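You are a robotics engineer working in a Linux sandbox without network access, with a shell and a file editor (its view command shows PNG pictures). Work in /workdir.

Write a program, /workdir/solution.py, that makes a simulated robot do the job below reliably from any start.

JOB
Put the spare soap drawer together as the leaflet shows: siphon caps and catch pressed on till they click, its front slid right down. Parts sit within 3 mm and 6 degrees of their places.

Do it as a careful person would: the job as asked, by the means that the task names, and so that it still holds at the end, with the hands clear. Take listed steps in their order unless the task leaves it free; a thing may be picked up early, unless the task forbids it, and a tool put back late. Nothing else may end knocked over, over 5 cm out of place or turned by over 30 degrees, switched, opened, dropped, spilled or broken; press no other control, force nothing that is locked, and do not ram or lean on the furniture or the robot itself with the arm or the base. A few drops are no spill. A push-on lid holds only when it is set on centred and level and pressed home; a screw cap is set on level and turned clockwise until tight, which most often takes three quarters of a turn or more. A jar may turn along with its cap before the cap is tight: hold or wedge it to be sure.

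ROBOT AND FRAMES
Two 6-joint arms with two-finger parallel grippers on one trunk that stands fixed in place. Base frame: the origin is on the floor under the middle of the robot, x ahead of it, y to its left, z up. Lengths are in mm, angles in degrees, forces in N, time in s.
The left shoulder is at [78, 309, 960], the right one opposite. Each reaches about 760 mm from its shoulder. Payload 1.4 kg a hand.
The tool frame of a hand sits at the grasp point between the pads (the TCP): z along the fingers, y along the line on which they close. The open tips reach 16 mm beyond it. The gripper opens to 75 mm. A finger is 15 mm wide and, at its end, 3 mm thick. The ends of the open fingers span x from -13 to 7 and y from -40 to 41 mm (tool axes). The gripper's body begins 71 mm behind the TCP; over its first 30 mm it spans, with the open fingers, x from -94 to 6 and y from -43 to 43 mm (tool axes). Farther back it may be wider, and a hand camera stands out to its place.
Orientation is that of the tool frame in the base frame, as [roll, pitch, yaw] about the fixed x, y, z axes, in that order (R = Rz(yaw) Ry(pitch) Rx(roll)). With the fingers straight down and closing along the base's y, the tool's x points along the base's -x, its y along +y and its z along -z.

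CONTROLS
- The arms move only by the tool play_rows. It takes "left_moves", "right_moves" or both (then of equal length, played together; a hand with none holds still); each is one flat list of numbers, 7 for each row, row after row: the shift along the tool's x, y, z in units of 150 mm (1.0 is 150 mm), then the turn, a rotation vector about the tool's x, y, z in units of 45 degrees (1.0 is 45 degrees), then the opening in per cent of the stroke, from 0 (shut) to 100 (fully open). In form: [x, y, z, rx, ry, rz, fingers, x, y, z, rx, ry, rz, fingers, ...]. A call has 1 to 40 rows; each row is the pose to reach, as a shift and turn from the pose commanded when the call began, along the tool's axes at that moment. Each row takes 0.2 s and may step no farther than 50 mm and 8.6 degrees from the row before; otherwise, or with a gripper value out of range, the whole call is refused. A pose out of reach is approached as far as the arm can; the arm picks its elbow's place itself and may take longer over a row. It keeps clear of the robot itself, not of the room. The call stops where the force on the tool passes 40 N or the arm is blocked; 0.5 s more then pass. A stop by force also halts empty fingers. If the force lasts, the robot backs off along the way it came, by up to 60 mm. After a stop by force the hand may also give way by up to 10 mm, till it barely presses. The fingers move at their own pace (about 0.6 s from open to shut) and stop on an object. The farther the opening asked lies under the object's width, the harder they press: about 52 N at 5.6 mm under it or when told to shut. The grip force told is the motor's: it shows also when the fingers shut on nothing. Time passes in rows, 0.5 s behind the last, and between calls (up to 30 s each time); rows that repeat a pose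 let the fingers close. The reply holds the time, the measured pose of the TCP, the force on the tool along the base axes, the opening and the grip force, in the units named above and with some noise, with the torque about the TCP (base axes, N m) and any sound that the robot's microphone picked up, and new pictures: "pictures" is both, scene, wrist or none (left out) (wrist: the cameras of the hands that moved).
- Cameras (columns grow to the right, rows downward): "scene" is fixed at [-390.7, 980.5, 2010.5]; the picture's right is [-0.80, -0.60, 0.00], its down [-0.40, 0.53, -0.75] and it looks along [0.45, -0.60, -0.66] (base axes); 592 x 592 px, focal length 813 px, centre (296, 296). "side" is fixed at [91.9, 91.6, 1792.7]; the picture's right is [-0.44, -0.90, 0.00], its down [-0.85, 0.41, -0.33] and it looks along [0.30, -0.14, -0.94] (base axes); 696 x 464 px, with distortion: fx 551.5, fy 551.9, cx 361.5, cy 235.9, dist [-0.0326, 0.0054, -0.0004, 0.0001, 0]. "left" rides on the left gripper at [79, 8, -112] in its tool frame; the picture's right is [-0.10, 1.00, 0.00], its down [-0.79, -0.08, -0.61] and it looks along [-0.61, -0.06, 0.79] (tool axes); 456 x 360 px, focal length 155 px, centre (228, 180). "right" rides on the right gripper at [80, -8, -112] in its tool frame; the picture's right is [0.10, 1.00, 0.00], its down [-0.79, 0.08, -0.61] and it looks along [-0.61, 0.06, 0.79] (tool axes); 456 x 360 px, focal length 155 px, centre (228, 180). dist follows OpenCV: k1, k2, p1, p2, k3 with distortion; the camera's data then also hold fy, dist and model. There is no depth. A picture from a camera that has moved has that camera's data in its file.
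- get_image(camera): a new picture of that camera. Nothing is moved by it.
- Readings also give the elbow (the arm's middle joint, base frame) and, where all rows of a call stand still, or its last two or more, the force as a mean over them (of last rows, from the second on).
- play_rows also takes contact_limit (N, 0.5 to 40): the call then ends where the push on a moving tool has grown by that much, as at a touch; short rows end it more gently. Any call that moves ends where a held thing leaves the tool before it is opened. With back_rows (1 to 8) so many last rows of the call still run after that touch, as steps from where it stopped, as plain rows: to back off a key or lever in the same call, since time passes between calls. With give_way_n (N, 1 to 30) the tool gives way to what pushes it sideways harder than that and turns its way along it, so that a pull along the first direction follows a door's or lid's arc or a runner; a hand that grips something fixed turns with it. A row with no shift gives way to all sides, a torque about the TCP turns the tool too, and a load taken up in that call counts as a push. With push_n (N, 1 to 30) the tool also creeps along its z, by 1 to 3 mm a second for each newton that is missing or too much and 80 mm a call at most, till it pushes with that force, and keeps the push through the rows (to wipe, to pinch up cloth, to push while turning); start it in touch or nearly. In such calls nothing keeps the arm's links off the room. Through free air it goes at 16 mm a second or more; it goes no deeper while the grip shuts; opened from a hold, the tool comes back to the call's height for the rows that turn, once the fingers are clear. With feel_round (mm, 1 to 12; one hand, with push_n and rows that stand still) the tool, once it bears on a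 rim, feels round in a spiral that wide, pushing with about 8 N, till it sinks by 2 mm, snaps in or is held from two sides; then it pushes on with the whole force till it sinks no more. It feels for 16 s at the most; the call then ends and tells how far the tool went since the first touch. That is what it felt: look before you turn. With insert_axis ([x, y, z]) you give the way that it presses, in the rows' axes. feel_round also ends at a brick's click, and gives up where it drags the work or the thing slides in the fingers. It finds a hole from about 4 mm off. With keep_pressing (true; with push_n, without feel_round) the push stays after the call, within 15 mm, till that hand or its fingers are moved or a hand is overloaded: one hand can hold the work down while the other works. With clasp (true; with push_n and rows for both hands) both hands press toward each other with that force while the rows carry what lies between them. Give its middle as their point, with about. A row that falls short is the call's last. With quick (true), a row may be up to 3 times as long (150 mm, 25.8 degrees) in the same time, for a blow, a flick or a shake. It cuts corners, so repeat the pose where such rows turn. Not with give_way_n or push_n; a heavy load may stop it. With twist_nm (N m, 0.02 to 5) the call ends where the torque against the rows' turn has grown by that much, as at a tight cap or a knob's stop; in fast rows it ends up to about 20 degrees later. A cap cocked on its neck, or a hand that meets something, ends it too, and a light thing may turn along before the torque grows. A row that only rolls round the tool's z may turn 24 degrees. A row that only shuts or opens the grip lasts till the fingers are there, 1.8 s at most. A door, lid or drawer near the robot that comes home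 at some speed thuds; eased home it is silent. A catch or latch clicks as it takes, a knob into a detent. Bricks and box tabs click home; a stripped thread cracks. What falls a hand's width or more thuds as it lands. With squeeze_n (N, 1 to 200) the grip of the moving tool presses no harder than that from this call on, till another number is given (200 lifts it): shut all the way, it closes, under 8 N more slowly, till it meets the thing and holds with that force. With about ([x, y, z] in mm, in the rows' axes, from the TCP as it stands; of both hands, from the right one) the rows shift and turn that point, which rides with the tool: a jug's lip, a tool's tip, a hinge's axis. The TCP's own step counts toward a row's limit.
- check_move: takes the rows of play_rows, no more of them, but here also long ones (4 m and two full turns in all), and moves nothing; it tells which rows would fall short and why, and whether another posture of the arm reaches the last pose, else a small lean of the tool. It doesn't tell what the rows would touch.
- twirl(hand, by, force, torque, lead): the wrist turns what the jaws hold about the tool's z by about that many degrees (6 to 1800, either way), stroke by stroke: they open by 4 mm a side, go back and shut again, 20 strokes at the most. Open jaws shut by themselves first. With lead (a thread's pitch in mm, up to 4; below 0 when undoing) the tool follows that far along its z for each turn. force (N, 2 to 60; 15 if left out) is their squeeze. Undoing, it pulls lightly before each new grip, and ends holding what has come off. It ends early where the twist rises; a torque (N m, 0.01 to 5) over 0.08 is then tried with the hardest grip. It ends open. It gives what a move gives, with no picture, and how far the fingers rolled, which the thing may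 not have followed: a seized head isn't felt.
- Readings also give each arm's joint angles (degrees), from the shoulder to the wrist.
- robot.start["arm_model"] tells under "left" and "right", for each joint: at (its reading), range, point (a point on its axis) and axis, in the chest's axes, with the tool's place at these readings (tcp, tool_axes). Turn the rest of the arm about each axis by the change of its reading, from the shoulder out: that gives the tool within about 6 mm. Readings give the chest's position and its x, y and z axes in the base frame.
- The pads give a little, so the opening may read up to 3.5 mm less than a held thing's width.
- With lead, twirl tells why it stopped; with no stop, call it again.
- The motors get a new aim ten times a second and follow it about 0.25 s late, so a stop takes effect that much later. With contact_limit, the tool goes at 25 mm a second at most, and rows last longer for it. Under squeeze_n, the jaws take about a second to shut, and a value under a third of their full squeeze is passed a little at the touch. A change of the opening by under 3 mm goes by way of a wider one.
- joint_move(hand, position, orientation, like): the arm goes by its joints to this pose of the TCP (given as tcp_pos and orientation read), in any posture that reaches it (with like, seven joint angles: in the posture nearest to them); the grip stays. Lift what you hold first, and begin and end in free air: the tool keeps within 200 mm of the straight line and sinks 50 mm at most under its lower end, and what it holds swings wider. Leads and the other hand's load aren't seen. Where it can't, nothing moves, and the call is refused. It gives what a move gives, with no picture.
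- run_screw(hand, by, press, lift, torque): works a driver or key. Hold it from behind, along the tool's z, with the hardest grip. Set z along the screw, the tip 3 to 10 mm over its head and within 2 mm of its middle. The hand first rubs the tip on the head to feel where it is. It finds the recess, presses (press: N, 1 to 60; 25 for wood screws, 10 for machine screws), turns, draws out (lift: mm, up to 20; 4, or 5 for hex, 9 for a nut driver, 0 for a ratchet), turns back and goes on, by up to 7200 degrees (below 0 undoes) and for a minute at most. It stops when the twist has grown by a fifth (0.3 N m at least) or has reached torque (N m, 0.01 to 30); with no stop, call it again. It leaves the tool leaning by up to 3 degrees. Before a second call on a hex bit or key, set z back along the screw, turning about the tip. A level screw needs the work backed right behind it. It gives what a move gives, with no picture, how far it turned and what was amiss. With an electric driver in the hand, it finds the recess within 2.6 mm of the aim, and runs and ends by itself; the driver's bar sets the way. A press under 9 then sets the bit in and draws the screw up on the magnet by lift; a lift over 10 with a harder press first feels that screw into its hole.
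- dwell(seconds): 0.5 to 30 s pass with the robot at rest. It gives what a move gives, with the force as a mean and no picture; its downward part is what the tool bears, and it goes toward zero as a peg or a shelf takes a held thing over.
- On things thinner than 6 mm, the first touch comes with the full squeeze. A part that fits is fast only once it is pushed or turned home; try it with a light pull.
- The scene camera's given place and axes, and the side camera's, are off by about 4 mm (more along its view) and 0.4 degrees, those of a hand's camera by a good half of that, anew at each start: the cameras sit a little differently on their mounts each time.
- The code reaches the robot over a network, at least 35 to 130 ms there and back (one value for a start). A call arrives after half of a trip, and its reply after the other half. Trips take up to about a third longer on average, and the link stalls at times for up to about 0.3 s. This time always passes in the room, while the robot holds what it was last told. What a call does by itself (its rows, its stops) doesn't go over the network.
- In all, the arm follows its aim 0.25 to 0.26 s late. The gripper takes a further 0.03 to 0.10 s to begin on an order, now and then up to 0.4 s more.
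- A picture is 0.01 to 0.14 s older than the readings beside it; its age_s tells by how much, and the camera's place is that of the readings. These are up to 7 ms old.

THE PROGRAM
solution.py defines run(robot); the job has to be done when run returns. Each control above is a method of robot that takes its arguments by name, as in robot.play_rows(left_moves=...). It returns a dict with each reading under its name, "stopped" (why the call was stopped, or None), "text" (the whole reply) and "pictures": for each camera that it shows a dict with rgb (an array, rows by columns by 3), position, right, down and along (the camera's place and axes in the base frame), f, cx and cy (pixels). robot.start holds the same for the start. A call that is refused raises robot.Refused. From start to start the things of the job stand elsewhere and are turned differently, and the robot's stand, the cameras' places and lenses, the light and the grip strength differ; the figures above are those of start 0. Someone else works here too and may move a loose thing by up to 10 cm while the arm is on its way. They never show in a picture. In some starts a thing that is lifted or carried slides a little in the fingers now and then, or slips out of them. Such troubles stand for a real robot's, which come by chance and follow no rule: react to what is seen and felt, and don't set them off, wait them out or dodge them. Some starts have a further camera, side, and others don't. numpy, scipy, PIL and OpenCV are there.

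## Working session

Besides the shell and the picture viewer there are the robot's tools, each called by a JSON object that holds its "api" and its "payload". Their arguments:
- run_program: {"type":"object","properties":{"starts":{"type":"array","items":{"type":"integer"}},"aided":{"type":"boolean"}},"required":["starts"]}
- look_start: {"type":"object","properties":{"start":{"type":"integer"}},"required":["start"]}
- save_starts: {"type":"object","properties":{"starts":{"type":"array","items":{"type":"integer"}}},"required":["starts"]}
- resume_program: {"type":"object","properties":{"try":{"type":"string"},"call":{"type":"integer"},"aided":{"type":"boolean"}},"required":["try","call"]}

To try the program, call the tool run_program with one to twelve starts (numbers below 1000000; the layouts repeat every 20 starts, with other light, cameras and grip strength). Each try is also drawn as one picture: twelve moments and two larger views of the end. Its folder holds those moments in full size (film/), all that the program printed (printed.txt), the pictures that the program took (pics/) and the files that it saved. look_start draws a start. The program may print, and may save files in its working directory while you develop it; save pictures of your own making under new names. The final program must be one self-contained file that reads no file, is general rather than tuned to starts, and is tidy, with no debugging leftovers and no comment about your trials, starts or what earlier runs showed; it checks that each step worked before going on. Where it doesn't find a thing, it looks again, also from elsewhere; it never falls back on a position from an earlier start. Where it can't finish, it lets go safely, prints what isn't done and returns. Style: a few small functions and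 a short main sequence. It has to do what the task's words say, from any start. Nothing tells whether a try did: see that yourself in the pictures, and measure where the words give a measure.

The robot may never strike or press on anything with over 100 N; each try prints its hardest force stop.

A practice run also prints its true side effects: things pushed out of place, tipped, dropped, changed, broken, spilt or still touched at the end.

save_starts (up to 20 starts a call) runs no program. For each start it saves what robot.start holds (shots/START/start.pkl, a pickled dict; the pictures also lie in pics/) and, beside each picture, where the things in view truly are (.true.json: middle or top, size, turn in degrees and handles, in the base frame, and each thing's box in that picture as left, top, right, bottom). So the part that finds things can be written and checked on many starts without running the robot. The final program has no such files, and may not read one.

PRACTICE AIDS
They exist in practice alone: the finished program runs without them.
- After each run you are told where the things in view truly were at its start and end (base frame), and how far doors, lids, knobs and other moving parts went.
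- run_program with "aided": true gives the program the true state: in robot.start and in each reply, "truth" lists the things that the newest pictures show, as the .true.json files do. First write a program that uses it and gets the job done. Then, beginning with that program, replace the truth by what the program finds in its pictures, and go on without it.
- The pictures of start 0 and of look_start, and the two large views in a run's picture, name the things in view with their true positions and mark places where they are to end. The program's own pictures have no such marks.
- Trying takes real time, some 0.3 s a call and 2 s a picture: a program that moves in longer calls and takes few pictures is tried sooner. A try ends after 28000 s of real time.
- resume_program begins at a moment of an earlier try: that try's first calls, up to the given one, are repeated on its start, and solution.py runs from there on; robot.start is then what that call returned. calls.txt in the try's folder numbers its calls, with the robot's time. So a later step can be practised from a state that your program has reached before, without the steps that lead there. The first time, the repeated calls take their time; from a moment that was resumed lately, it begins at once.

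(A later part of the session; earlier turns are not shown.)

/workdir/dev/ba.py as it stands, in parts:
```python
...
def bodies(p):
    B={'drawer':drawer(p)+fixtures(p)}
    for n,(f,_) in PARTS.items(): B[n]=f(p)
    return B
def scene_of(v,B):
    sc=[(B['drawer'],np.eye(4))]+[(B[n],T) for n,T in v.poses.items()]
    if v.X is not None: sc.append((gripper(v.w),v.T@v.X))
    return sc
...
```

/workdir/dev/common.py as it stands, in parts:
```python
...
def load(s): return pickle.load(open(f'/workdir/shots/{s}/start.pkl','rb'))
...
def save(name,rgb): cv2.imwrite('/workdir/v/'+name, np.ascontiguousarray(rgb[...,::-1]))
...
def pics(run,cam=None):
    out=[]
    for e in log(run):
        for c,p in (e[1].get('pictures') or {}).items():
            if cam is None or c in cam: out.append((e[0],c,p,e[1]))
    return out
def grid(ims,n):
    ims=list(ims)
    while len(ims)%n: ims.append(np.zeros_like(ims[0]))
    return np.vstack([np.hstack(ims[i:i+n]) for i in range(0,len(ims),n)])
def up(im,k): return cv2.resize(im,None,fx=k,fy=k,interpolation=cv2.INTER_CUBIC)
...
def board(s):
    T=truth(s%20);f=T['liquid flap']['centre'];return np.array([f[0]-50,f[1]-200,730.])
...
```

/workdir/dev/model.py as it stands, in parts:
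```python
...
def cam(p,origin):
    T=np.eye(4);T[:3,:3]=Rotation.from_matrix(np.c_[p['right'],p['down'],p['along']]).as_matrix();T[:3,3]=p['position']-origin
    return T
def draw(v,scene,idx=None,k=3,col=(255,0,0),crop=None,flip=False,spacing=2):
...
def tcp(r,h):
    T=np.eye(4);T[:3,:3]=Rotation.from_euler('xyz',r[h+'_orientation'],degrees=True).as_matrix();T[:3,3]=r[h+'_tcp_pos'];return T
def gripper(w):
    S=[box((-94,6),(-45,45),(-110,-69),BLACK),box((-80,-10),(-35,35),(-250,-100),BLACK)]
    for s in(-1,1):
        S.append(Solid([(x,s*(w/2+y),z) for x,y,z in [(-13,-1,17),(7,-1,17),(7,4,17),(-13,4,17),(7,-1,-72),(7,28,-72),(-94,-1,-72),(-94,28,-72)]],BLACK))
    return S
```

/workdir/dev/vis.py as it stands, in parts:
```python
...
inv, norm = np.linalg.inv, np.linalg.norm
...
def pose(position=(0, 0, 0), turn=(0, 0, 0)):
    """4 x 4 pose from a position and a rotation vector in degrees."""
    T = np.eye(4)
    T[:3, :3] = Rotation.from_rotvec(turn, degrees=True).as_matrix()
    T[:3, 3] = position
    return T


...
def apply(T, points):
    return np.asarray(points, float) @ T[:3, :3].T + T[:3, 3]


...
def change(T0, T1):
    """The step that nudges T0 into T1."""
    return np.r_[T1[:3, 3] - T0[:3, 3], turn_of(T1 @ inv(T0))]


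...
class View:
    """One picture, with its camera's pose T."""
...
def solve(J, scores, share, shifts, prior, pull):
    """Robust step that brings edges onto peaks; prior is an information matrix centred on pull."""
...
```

View /workdir/v/a.png

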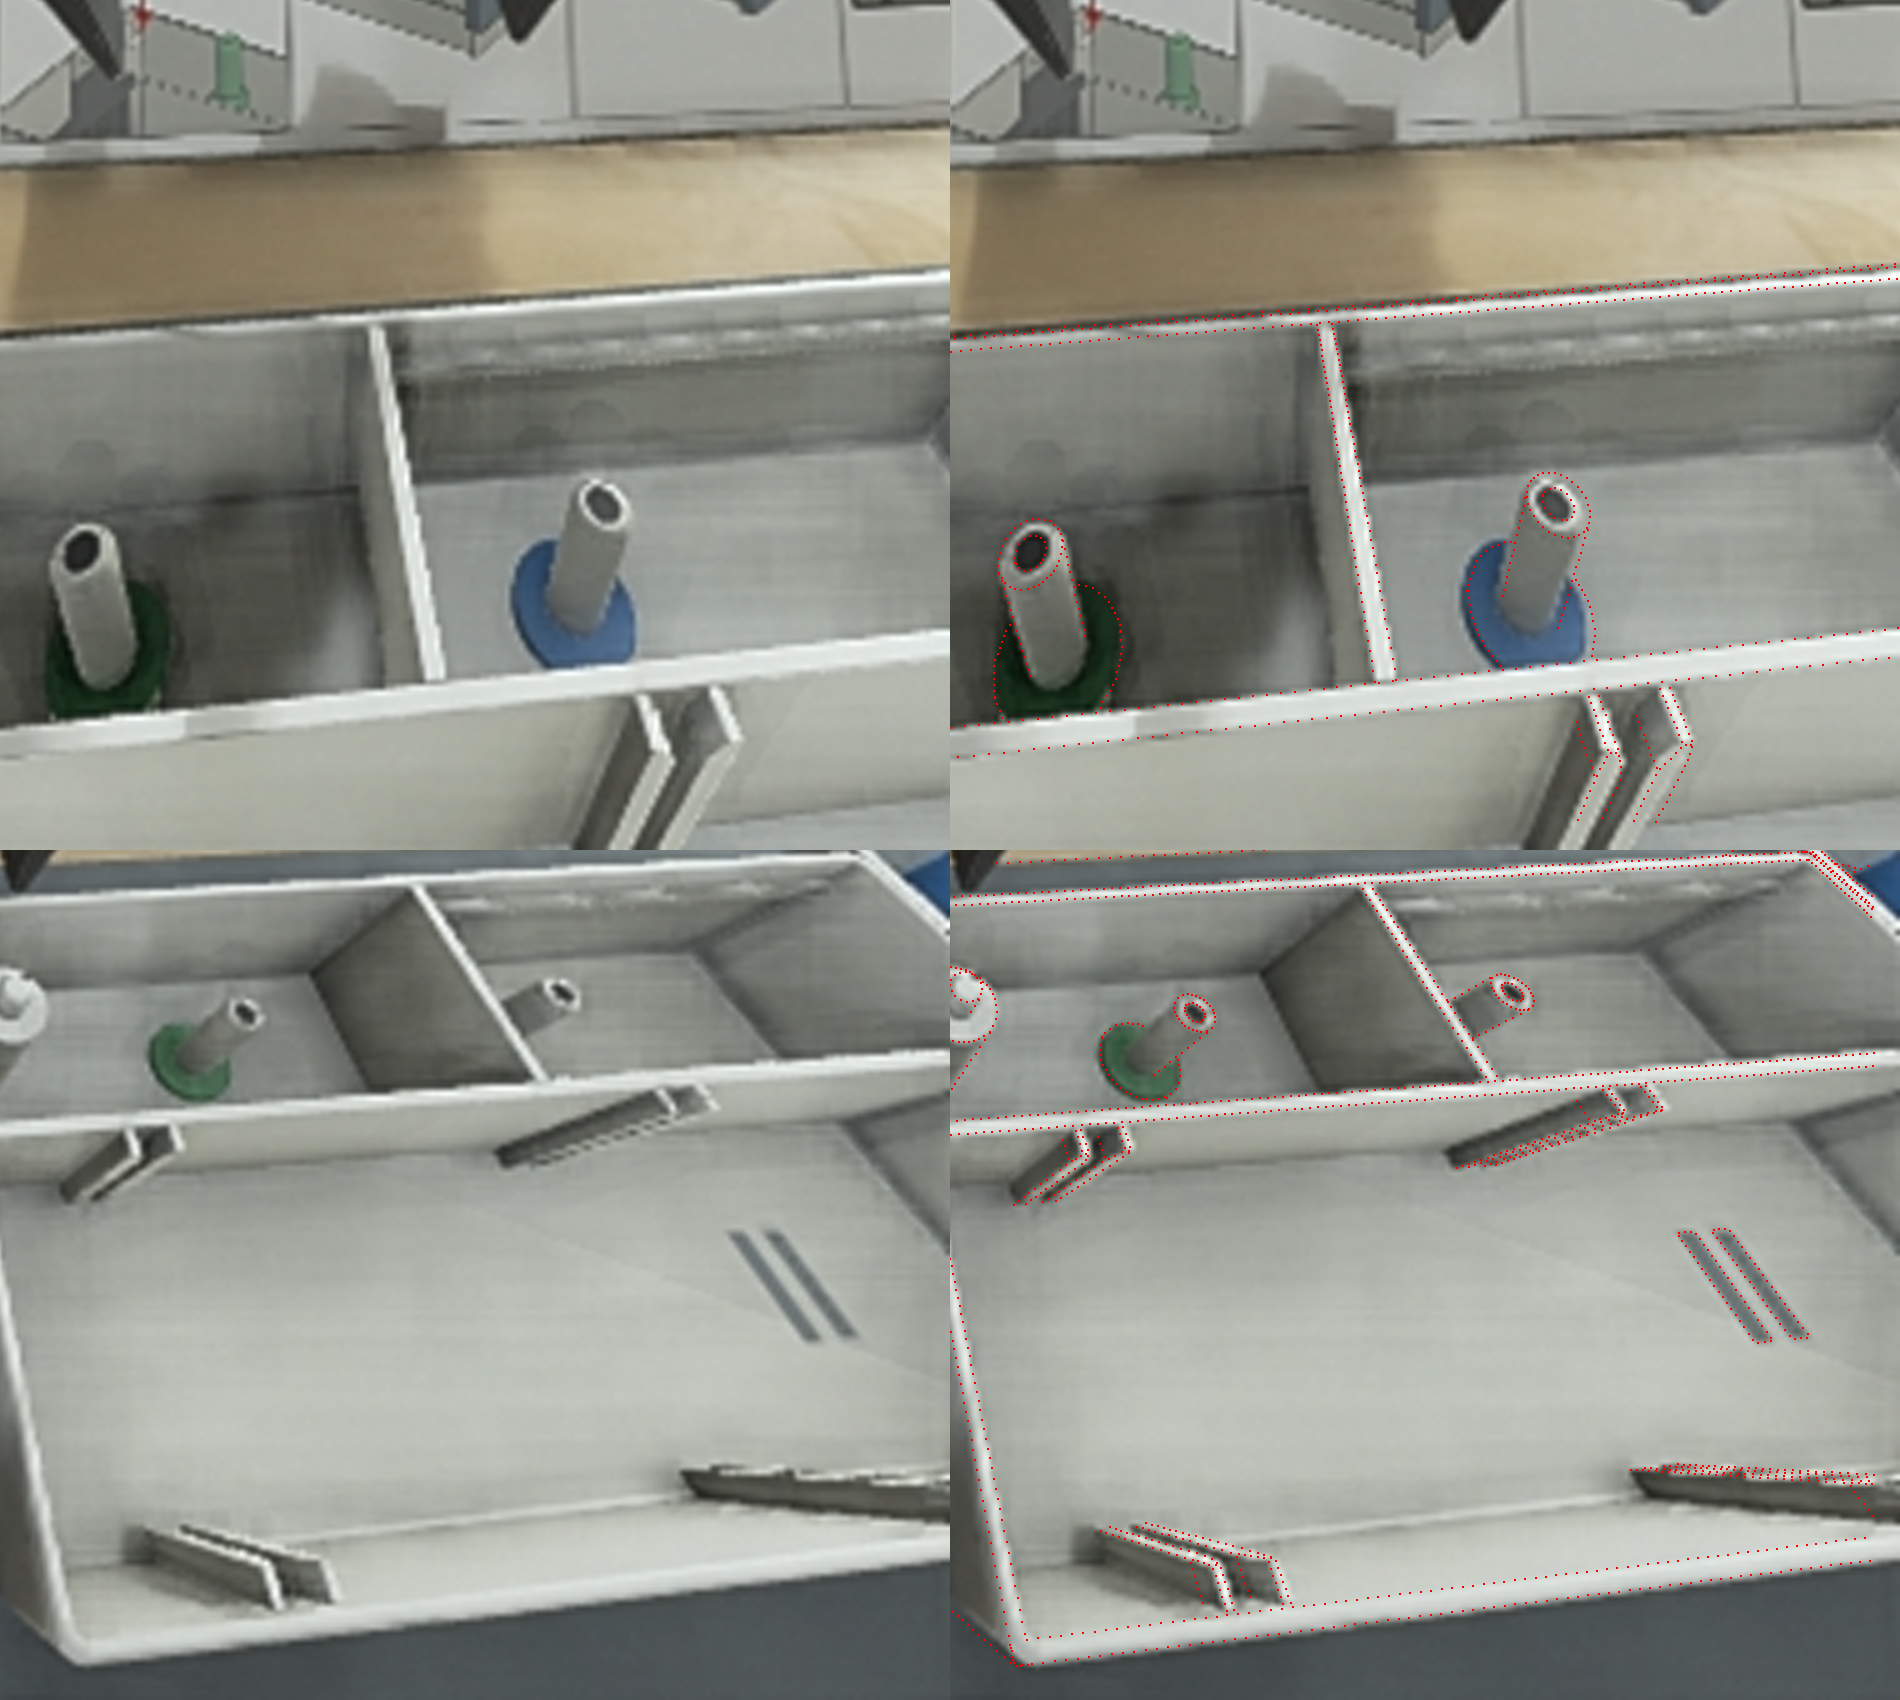

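```bash
cd /workdir/dev; cat > t3.py <<'E'
from ba import *
V,p=pickle.load(open('ba1.pkl','rb'));B=bodies(p)
print([(i,v.name[2][0],v.T[:3,3].round().tolist()) for i,v in enumerate(V) if v.X is not None and v.T[1,3]<-100])
def both(i,crop,k=5):
    v=V[i];a=draw(v,scene_of(v,B),range(1+len(v.poses)),k=k,crop=crop,flip=True,spacing=1.5);b=draw(v,scene_of(v,B),[],k=k,crop=crop,flip=True)
    return np.hstack([b,a])
save('a.png',np.vstack([both(27,(70,30,260,200)),both(36,(0,0,190,170))]))
E
python3 t3.py
```

```text
[(3, 'r', [-86.0, -136.0, 211.0]), (4, 'r', [-7.0, -215.0, 232.0]), (8, 'r', [-84.0, -228.0, 231.0]), (26, 'r', [-83.0, -211.0, 277.0]), (27, 'r', [-54.0, -229.0, 228.0]), (28, 'r', [-44.0, -171.0, 227.0]), (29, 'r', [-27.0, -168.0, 230.0]), (30, 'r', [-50.0, -281.0, 230.0]), (31, 'r', [3.0, -332.0, 237.0]), (32, 'r', [2.0, -404.0, 236.0]), (33, 'r', [-55.0, -387.0, 233.0]), (34, 'r', [-82.0, -302.0, 229.0]), (35, 'r', [-143.0, -211.0, 212.0]), (36, 'r', [-70.0, -214.0, 185.0]), (37, 'r', [-71.0, -271.0, 189.0]), (38, 'r', [-92.0, -131.0, 188.0]), (39, 'r', [-85.0, -128.0, 216.0]), (40, 'r', [-4.0, -171.0, 221.0]), (41, 'r', [-5.0, -101.0, 221.0]), (42, 'r', [-5.0, -101.0, 220.0])]
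```

View /workdir/v/a.png

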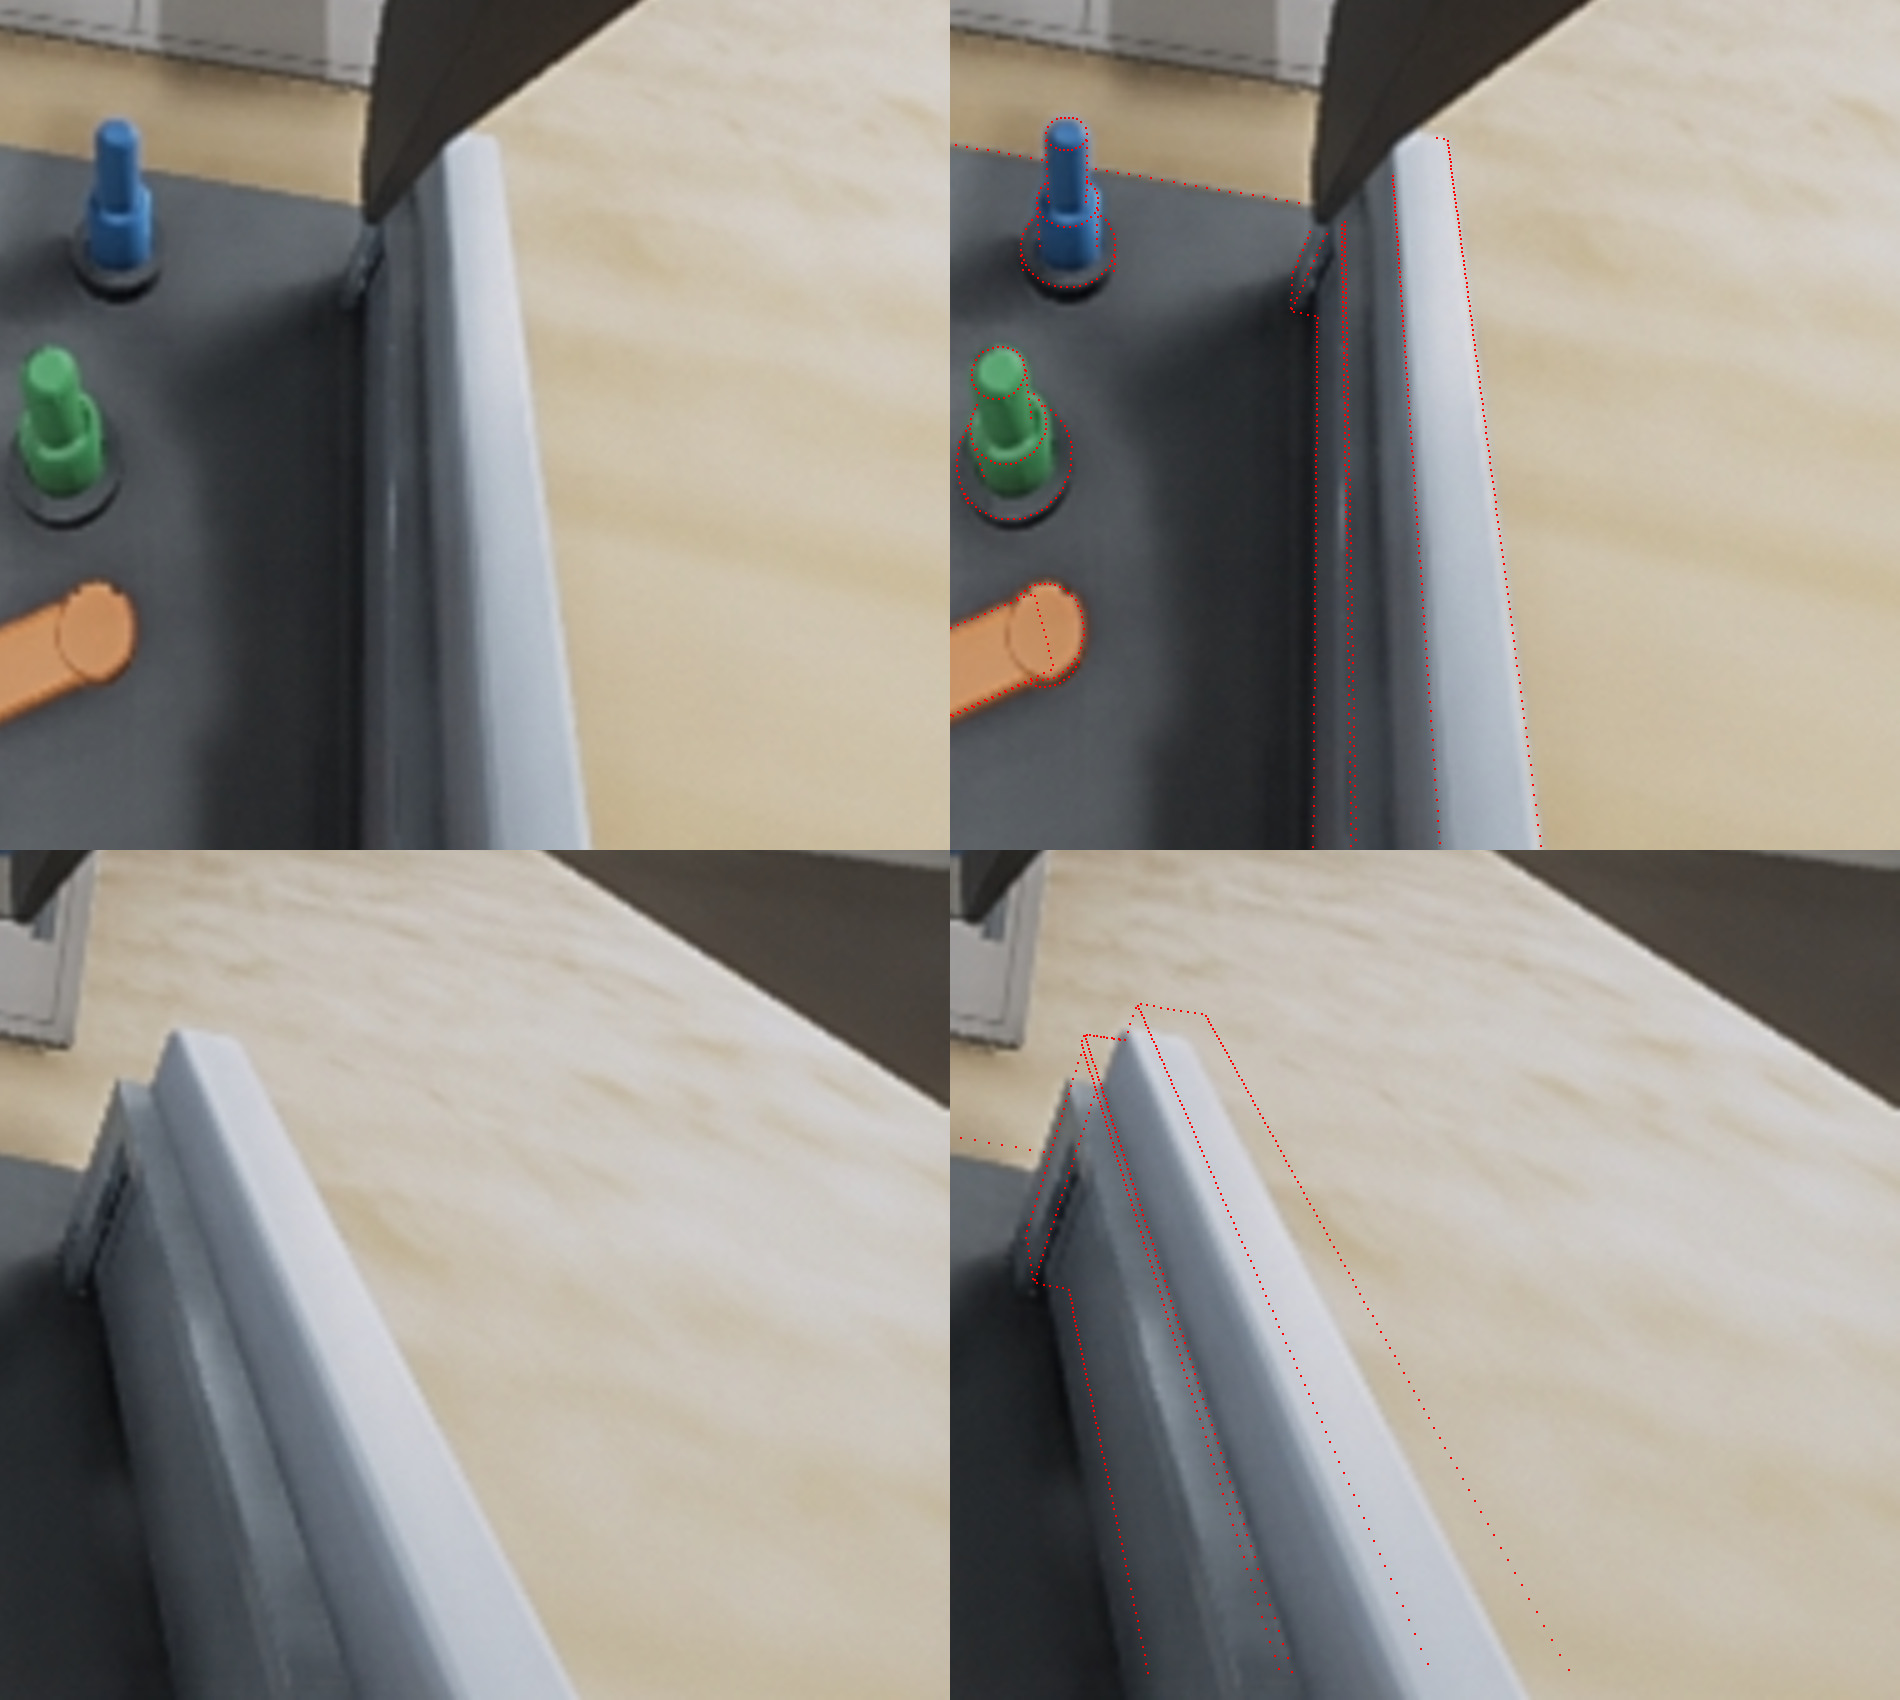

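```bash
cd /workdir/dev; cat > kin.py <<'E'
from vis import *
def axes(model,angles,chest):
    T=np.eye(4);out=[]
    for a,a0,pt,ax in zip(angles,model['at'],model['point'],model['axis']):
        if not any(ax): continue
        pt,ax=np.array(pt),np.array(ax)
        out.append((apply(T,pt)+chest,T[:3,:3]@ax))
        T=T@pose(pt,ax*(a-a0))@pose(-pt)
    H=np.eye(4);H[:3,:3]=np.array(model['tool_axes']).T;H[:3,3]=model['tcp']
    return out,pose(chest)@T@H
E
cat > t4.py <<'E'
from ba import *
from kin import *
np.set_printoptions(suppress=True,linewidth=200,precision=2)
V,p=pickle.load(open('ba1.pkl','rb'));B=bodies(p)
for key in [(3,1,'right'),(4,12,'left'),(4,12,'right')]:
    W=[v for v in V if v.name==key];h=key[2];M=load(key[1])['arm_model'][h];O=board(key[1])
    A=[];b=[]
    for v in W:
        ax,H=axes(M,v.r[h+'_joint angles'],np.array([0,0,960.]))
        c=v.T0[:3,3]+O
        J=[np.r_[np.radians(np.cross(a,c-q)),a] for q,a in ax]
        R=v.T0[:3,:3]
        J+=[np.r_[R[:,k],0,0,0] for k in range(3)]+[np.r_[0,0,0,R[:,k]] for k in range(3)]+[np.eye(6)[k] for k in range(3)]
        A.append(np.array(J).T);b.append(change(v.T0,v.T))
    A=np.array(A);b=np.array(b);w=np.ones(len(W));sg=np.array([1,1,1,.3,.3,.3]);pr=np.array([2]*6+[2.5]*3+[.25]*3+[1.]*3)
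    for it in range(10):
        Aw=(A/sg[:,None]*w[:,None,None]).reshape(-1,A.shape[2]);x=np.linalg.solve(Aw.T@Aw+np.diag(pr**-2),Aw.T@(b/sg*w[:,None]).ravel())
        r=b-A@x;w=1/np.sqrt(1+((r/sg)**2).mean(1)/2)
    print(key,x)
    for v,bb,rr in zip(W,b,r): print(round(v.q,2),np.array(v.r[h+'_joint angles']).round(),bb,rr)
E
python3 t4.py
```

```text
(3, 1, 'right') [ 0.1  -1.29  1.82 -2.34 -0.88  1.77  0.61 -2.18 -2.66 -0.08  0.18  0.16 -2.37 -2.43  0.12]
0.69 [31. 37.  0. 74. 70. 90. 31.] [-8.64  1.91 -0.55  1.98 -1.22 -1.87] [-1.02 -0.36 -0.11  0.07 -0.07 -0.18]
0.74 [24. 45.  0. 76. 59. 90. 24.] [-8.34  2.5  -0.88  1.86 -1.23 -1.57] [-0.92 -0.05 -0.71  0.09  0.12  0.12]
0.64 [40. 43.  0. 80. 57. 90. 40.] [-8.7   2.67 -1.15  1.97 -1.02 -1.78] [-0.9   0.68 -1.87 -0.09 -0.14 -0.09]
0.66 [ 14.  31.   0. 100.  49.  90.  14.] [-7.96  2.3  -0.86  1.51 -1.67 -1.51] [ 0.45 -0.06  0.77 -0.01 -0.07  0.17]
0.57 [ 22.  24.   0. 106.  50.  90. -63.] [-9.09 -5.71 -0.62  1.81 -1.01 -1.54] [ 0.2  -0.41  1.45  0.24  0.08  0.14]
0.81 [ 42.  44.   0.  79.  58.  90. -43.] [-10.7   -4.69  -2.42   1.76  -0.65  -1.79] [-2.35  0.52 -1.14 -0.18 -0.14 -0.1 ]
0.73 [32. 38.  0. 84. 58. 90. 72.] [-4.78  3.42  1.97  1.98 -1.18 -1.71] [-0.17 -0.03 -0.66  0.14  0.09 -0.02]
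0.75 [  6.  19.   0. 112.  48.  90.  91.] [-0.76  0.52  5.11  0.88 -2.3  -1.83] [ 0.84 -2.1   2.58 -0.14 -0.36 -0.14]
0.65 [  0.  27.   0. 101.  52.  90.  -0.] [-6.66 -1.01 -1.44  1.38 -1.71 -1.77] [ 1.54 -3.9   1.08  0.27  0.14 -0.08]
(4, 12, 'left') [-0.55 -0.44  0.96 -2.09 -1.59  0.55  0.58  2.54 -4.79 -0.01  0.1   0.04 -2.77  1.59  0.59]
0.78 [26. 32.  0. 81. 67. 90. 26.] [-2.36  1.67  3.5  -2.04 -1.01  1.3 ] [-0.95  0.25  0.59 -0.03 -0.29  0.18]
0.79 [17. 44.  0. 75. 60. 90. 17.] [-2.62  2.43  3.23 -2.14 -1.28  1.07] [-1.07  0.4   0.6  -0.25 -0.23 -0.05]
0.67 [ 16.  39.   0.  84.  56.  90. -28.] [-2.69  2.    1.11 -1.97 -1.23  1.02] [ 0.11 -1.15  0.78 -0.06 -0.1  -0.1 ]
0.68 [ 21.  35.   0.  91.  54.  90. -64.] [-2.61  4.92  0.76 -2.27 -0.98  1.46] [ 0.14  0.68  0.26 -0.22  0.02  0.33]
0.78 [ 31.  42.   0.  78.  59.  90. -55.] [-2.45  4.94  0.35 -2.37 -0.74  1.32] [-0.47  0.89 -0.04 -0.2  -0.1   0.21]
0.79 [21. 45.  0. 74. 61. 90. 21.] [-2.06  1.89  2.96 -1.98 -1.06  1.  ] [-0.7  -0.01  0.06 -0.04 -0.14 -0.14]
0.82 [17. 39.  0. 84. 57. 90. 62.] [-1.04  2.34  7.12 -1.95 -1.14  0.99] [-0.67  0.57  0.88 -0.05 -0.18 -0.12]
0.65 [ 1. 31.  0. 98. 51. 90. 81.] [-0.59  4.11 10.06 -1.96 -1.68  1.06] [-0.2   1.69  2.61 -0.39 -0.24 -0.07]
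0.74 [  3.  20.   0. 115.  44.  90.  48.] [-0.24  3.52  6.74 -1.97 -1.75  1.33] [ 1.54  2.3   2.05 -0.37 -0.35  0.21]
0.66 [  7.  19.   0. 124.  37.  90. -53.] [-1.32  0.52  2.53 -1.18 -1.52  1.17] [ 3.07 -2.37  2.49  0.56 -0.07  0.05]
0.77 [ 32.  35.   0.  89.  56.  90. -28.] [-2.86  2.06  0.16 -2.21 -0.76  1.14] [-0.31 -0.97 -0.09 -0.06 -0.19  0.02]
0.74 [ 42.  51.   0.  66.  63.  90. -43.] [-1.79  3.84 -0.42 -1.9  -0.28  1.34] [-0.55  0.38 -0.86  0.33 -0.08  0.21]
0.77 [ 51.  55.   0.  58.  67.  90. -34.] [-1.95  2.61 -1.39 -1.77  0.02  1.12] [-1.12 -0.22 -1.96  0.46 -0.12  0.  ]
0.82 [ 51.  76.   0.  16.  86.  90. -34.] [ 0.9   1.35 -0.82 -1.7   0.05  1.3 ] [ 0.47 -0.56 -1.82  0.54 -0.1   0.24]
0.81 [ 31.  38.   0.  86.  34. 103.  28.] [-3.2   1.85  3.84 -2.15 -0.47  0.04] [-0.13  0.48  0.15  0.06  0.14 -0.48]
0.7 [ 39.  50.   0.  65.  45. 105.  36.] [-3.7   0.08  1.75 -1.23 -0.82  0.54] [-1.43 -0.76 -2.56  1.06 -0.52 -0.02]
0.84 [ 45.  74.   0.  17.  69. 108.  43.] [ 0.72 -0.21 -0.19 -1.54  0.32  0.55] [ 1.6   0.22 -5.34  0.79  0.36  0.  ]
(4, 12, 'right') [ 0.96 -2.49  2.69 -3.53  1.42 -3.84  1.08  0.45  2.09 -0.06 -0.14 -0.21 -2.38  0.37  0.19]
0.79 [11. 25.  0. 92. 63. 90. 11.] [-4.65 -4.76 -4.64 -1.08 -3.78  4.75] [-0.37 -0.27  0.12 -0.08 -0.13 -0.13]
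0.77 [ 7. 33.  0. 91. 55. 90.  7.] [-3.93 -2.97 -3.22 -1.36 -3.55  4.93] [-0.62  0.8  -0.17 -0.12  0.02  0.06]
0.81 [ 3. 30.  0. 96. 54. 90. 48.] [-11.85  -2.77  -4.52  -1.47  -3.46   5.03] [-1.44 -0.1  -1.03  0.   -0.17  0.15]
0.7 [ -4.  19.   0. 113.  48.  90.  84.] [-15.93   1.88  -1.6   -1.72  -3.25   4.9 ] [-0.9  -0.39  0.94  0.04 -0.27  0.02]
0.83 [ 13.  26.   0. 103.  51.  90. -32.] [ 1.82 -0.13 -0.88 -0.85 -3.77  4.68] [ 0.51  0.57  0.13 -0.1   0.01 -0.2 ]
0.71 [  9.  20.   0. 111.  49.  90. -76.] [ 1.78  6.95  4.38 -0.71 -3.93  4.91] [-0.62  1.66  0.75  0.09 -0.18  0.03]
0.74 [ -3.  19.   0. 113.  48.  90. -88.] [ 2.3   5.21  5.44 -1.16 -3.76  4.92] [-0.91 -0.79  0.41  0.38 -0.25  0.04]
0.79 [ -5.  25.   0. 104.  51.  90. -45.] [ 2.15 -1.06  1.15 -1.47 -3.5   5.08] [ 0.   -0.77  0.78  0.34 -0.09  0.2 ]
0.81 [ -3.  27.   0. 101.  52.  90.  -3.] [-3.7  -5.76 -3.35 -1.55 -3.5   4.72] [-0.57 -1.98  0.19  0.27 -0.17 -0.16]
0.78 [ 13.  19.   0. 118.  44.  90.  13.] [-3.53 -4.51 -4.33 -0.91 -3.54  4.69] [ 1.46  1.28  1.56 -0.04  0.12 -0.19]
0.57 [ 12.  17.   0. 115.  22.  95.  11.] [ 0.77 -7.47 -5.31 -1.13 -2.91  4.37] [ 2.98 -3.36 -4.16  1.35  0.7   0.56]
0.78 [  2.  17.   0. 117.  21.  91.   2.] [-1.86 -4.37  1.01 -3.25 -3.23  4.01] [-0.17 -0.53  1.98 -0.19  0.23  0.2 ]
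0.79 [ 25.  19.   0. 113.  25. 100.  23.] [-2.09 -3.24 -0.94 -2.23 -3.48  3.83] [ 0.65  1.39  0.16 -0.57  0.17 -0.03]
0.8 [22. 34.  0. 93. 53. 90. 22.] [-4.77 -3.03 -5.78 -0.53 -3.87  5.  ] [-0.15  1.78 -2.34 -0.25 -0.17  0.12]
0.8 [ 33.  33.   0.  94.  53.  90. -48.] [ 1.77  6.68  0.18  0.18 -3.85  4.68] [-0.17  2.66 -1.96 -0.49 -0.04 -0.2 ]
0.62 [ 41.  44.   0.  77.  60.  90. -38.] [ 1.56 -2.95 -1.72  0.69 -3.77  4.76] [-0.42 -7.6  -4.33 -0.49 -0.1  -0.12]
0.62 [ 42.  44.   0.  77.  60.  90. -38.] [ 1.57 -3.07 -1.76  0.66 -3.79  4.75] [-0.47 -7.75 -4.38 -0.52 -0.13 -0.13]
```

```bash
cd /workdir/dev; cat > t5.py <<'E'
from ba import *
ims=[]
P=pics(4,['right'])
for p,r,h in [(load(5)['pictures']['right'],load(5),'right'),(load(9)['pictures']['left'],load(9),'left'),(P[-2][2],P[-2][3],'right'),(P[-1][2],P[-1][3],'right')]:
    v=View(p,inv(tcp(r,h))@cam(p,np.zeros(3)))
    v.rgb=(255*(v.rgb/255)**.6).astype(np.uint8)
    print(v.T.round(3))
    ims.append(draw(v,[(gripper(r[h+'_gripper_width']),np.eye(4))],k=4,crop=(108,140,348,300),flip=True,spacing=4))
save('a.png',grid(ims,2))
E
python3 t5.py
```

```text
[[ 9.80000e-02 -7.87000e-01 -6.09000e-01  8.02850e+01]
 [ 9.95000e-01  7.80000e-02  5.90000e-02 -7.70800e+00]
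 [ 1.00000e-03 -6.12000e-01  7.91000e-01 -1.11974e+02]
 [ 0.00000e+00  0.00000e+00  0.00000e+00  1.00000e+00]]
[[-9.80000e-02 -7.86000e-01 -6.10000e-01  7.95940e+01]
 [ 9.95000e-01 -7.70000e-02 -6.00000e-02  9.37500e+00]
 [ 0.00000e+00 -6.13000e-01  7.90000e-01 -1.10999e+02]
 [ 0.00000e+00  0.00000e+00  0.00000e+00  1.00000e+00]]
[[ 9.70000e-02 -7.87000e-01 -6.09000e-01  7.85390e+01]
 [ 9.95000e-01  7.50000e-02  6.10000e-02 -6.99500e+00]
 [-2.00000e-03 -6.12000e-01  7.91000e-01 -1.11739e+02]
 [ 0.00000e+00  0.00000e+00  0.00000e+00  1.00000e+00]]
[[ 9.70000e-02 -7.88000e-01 -6.08000e-01  7.84050e+01]
 [ 9.95000e-01  7.60000e-02  6.10000e-02 -6.97900e+00]
 [-1.00000e-03 -6.11000e-01  7.91000e-01 -1.11851e+02]
 [ 0.00000e+00  0.00000e+00  0.00000e+00  1.00000e+00]]
```

View /workdir/v/a.png

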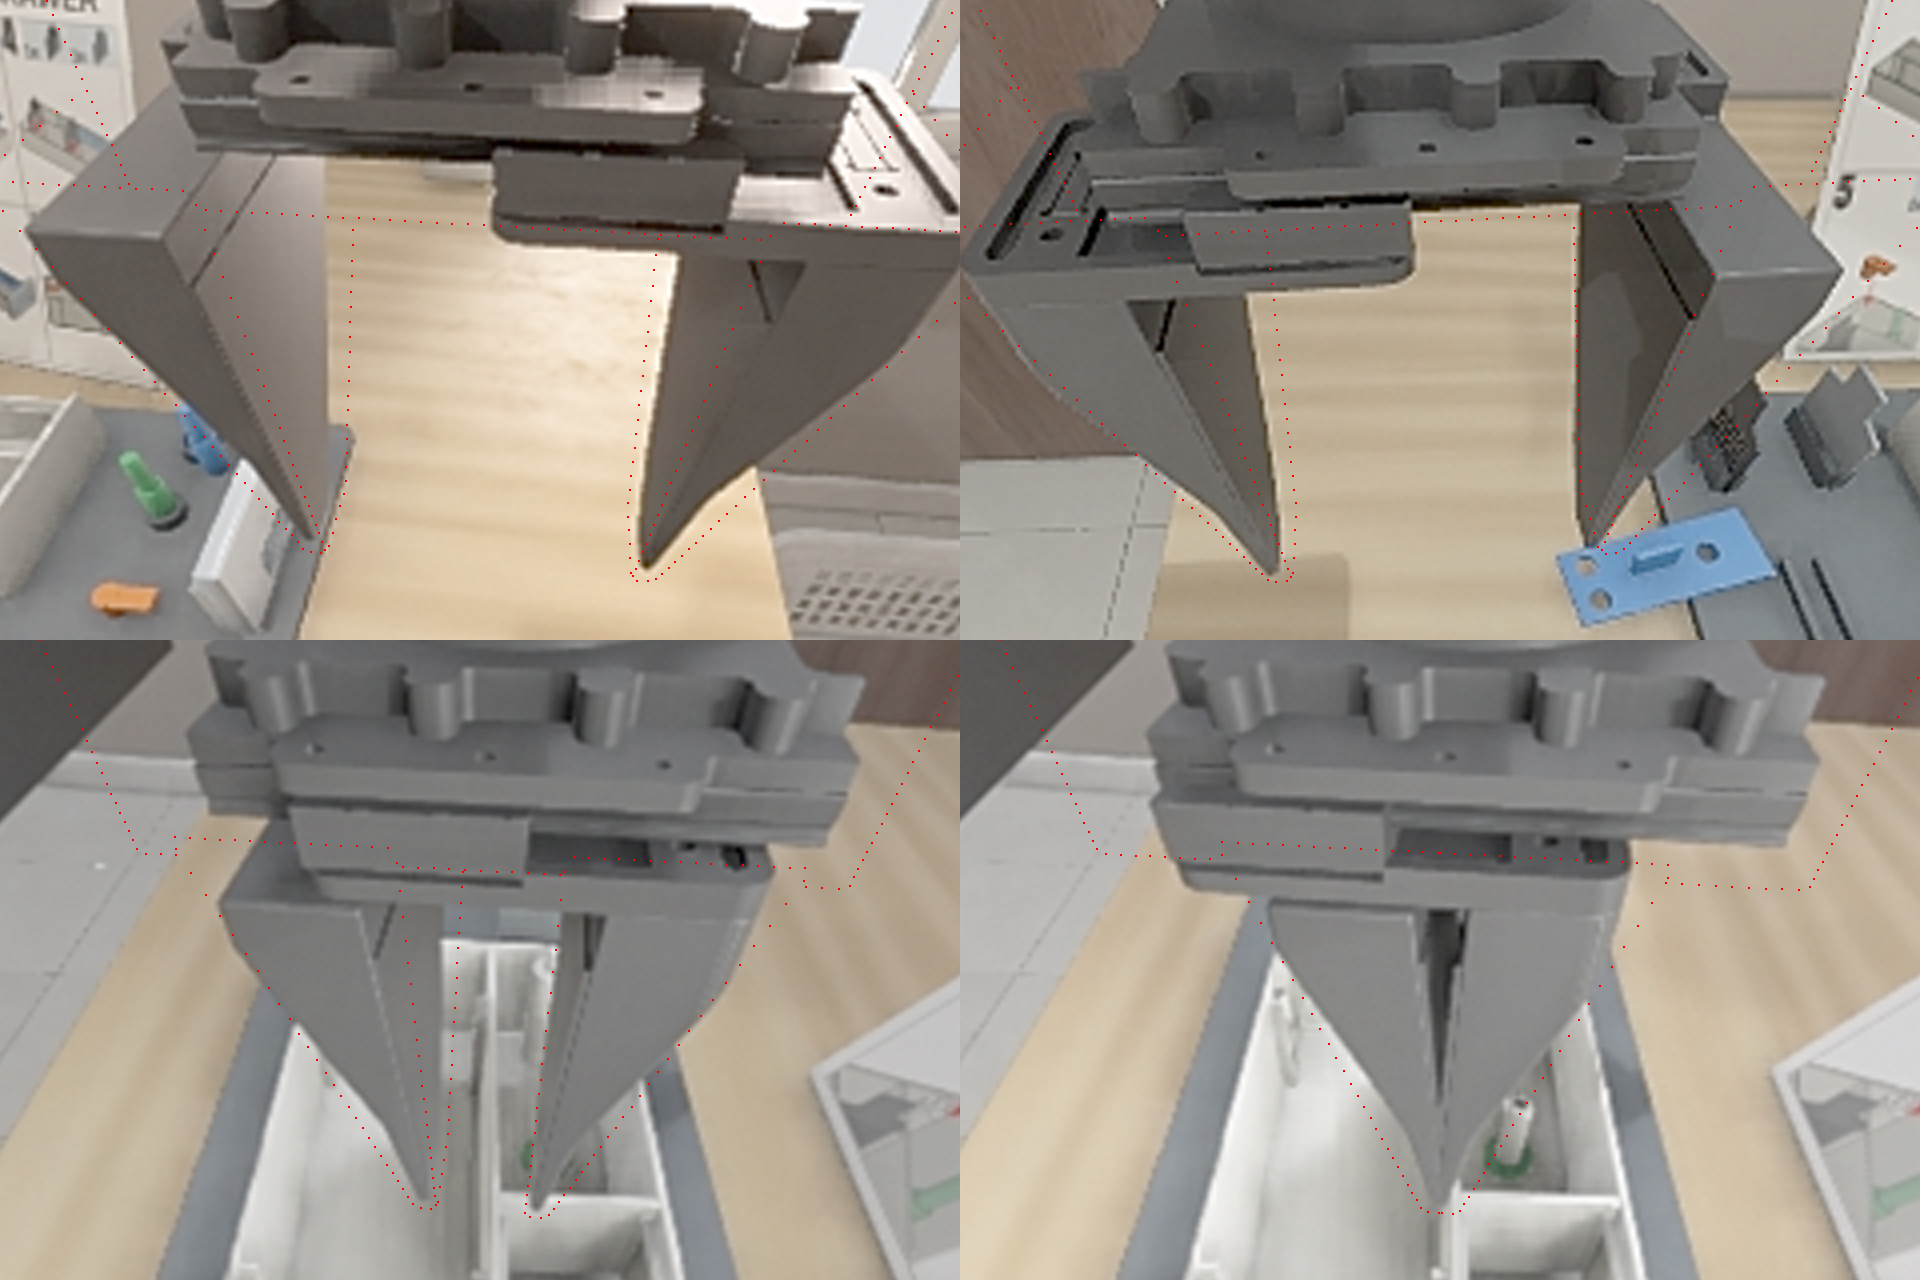

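```bash
cd /workdir/dev; cat > t5.py <<'E'
from ba import *
np.set_printoptions(suppress=True,linewidth=200,precision=2)
out=[]
for h in('left','right'):
    ims=[];Ts=[]
    for s in range(20):
        r=load(s);p=r['pictures'][h];T=inv(tcp(r,h))@cam(p,np.zeros(3));Ts.append(T)
        ims.append(p['rgb'].astype(float))
    print(h,np.mean(Ts,0),np.std([change(Ts[0],T) for T in Ts],0))
    m=np.median(ims,0)
    out.append(up((255*(m/255)**.6).astype(np.uint8)[140:330,100:356][::-1,::-1],3.5))
save('a.png',grid(out,2))
E
python3 t5.py
```

```text
left [[  -0.1    -0.79   -0.61   79.52]
 [   1.     -0.08   -0.06    7.62]
 [   0.     -0.61    0.79 -110.85]
 [   0.      0.      0.      1.  ]] [1.08 1.   0.28 0.05 0.06 0.05]
right [[   0.1    -0.79   -0.61   79.6 ]
 [   1.      0.08    0.06   -7.87]
 [   0.     -0.61    0.79 -111.8 ]
 [   0.      0.      0.      1.  ]] [0.72 0.78 0.17 0.05 0.05 0.05]
```

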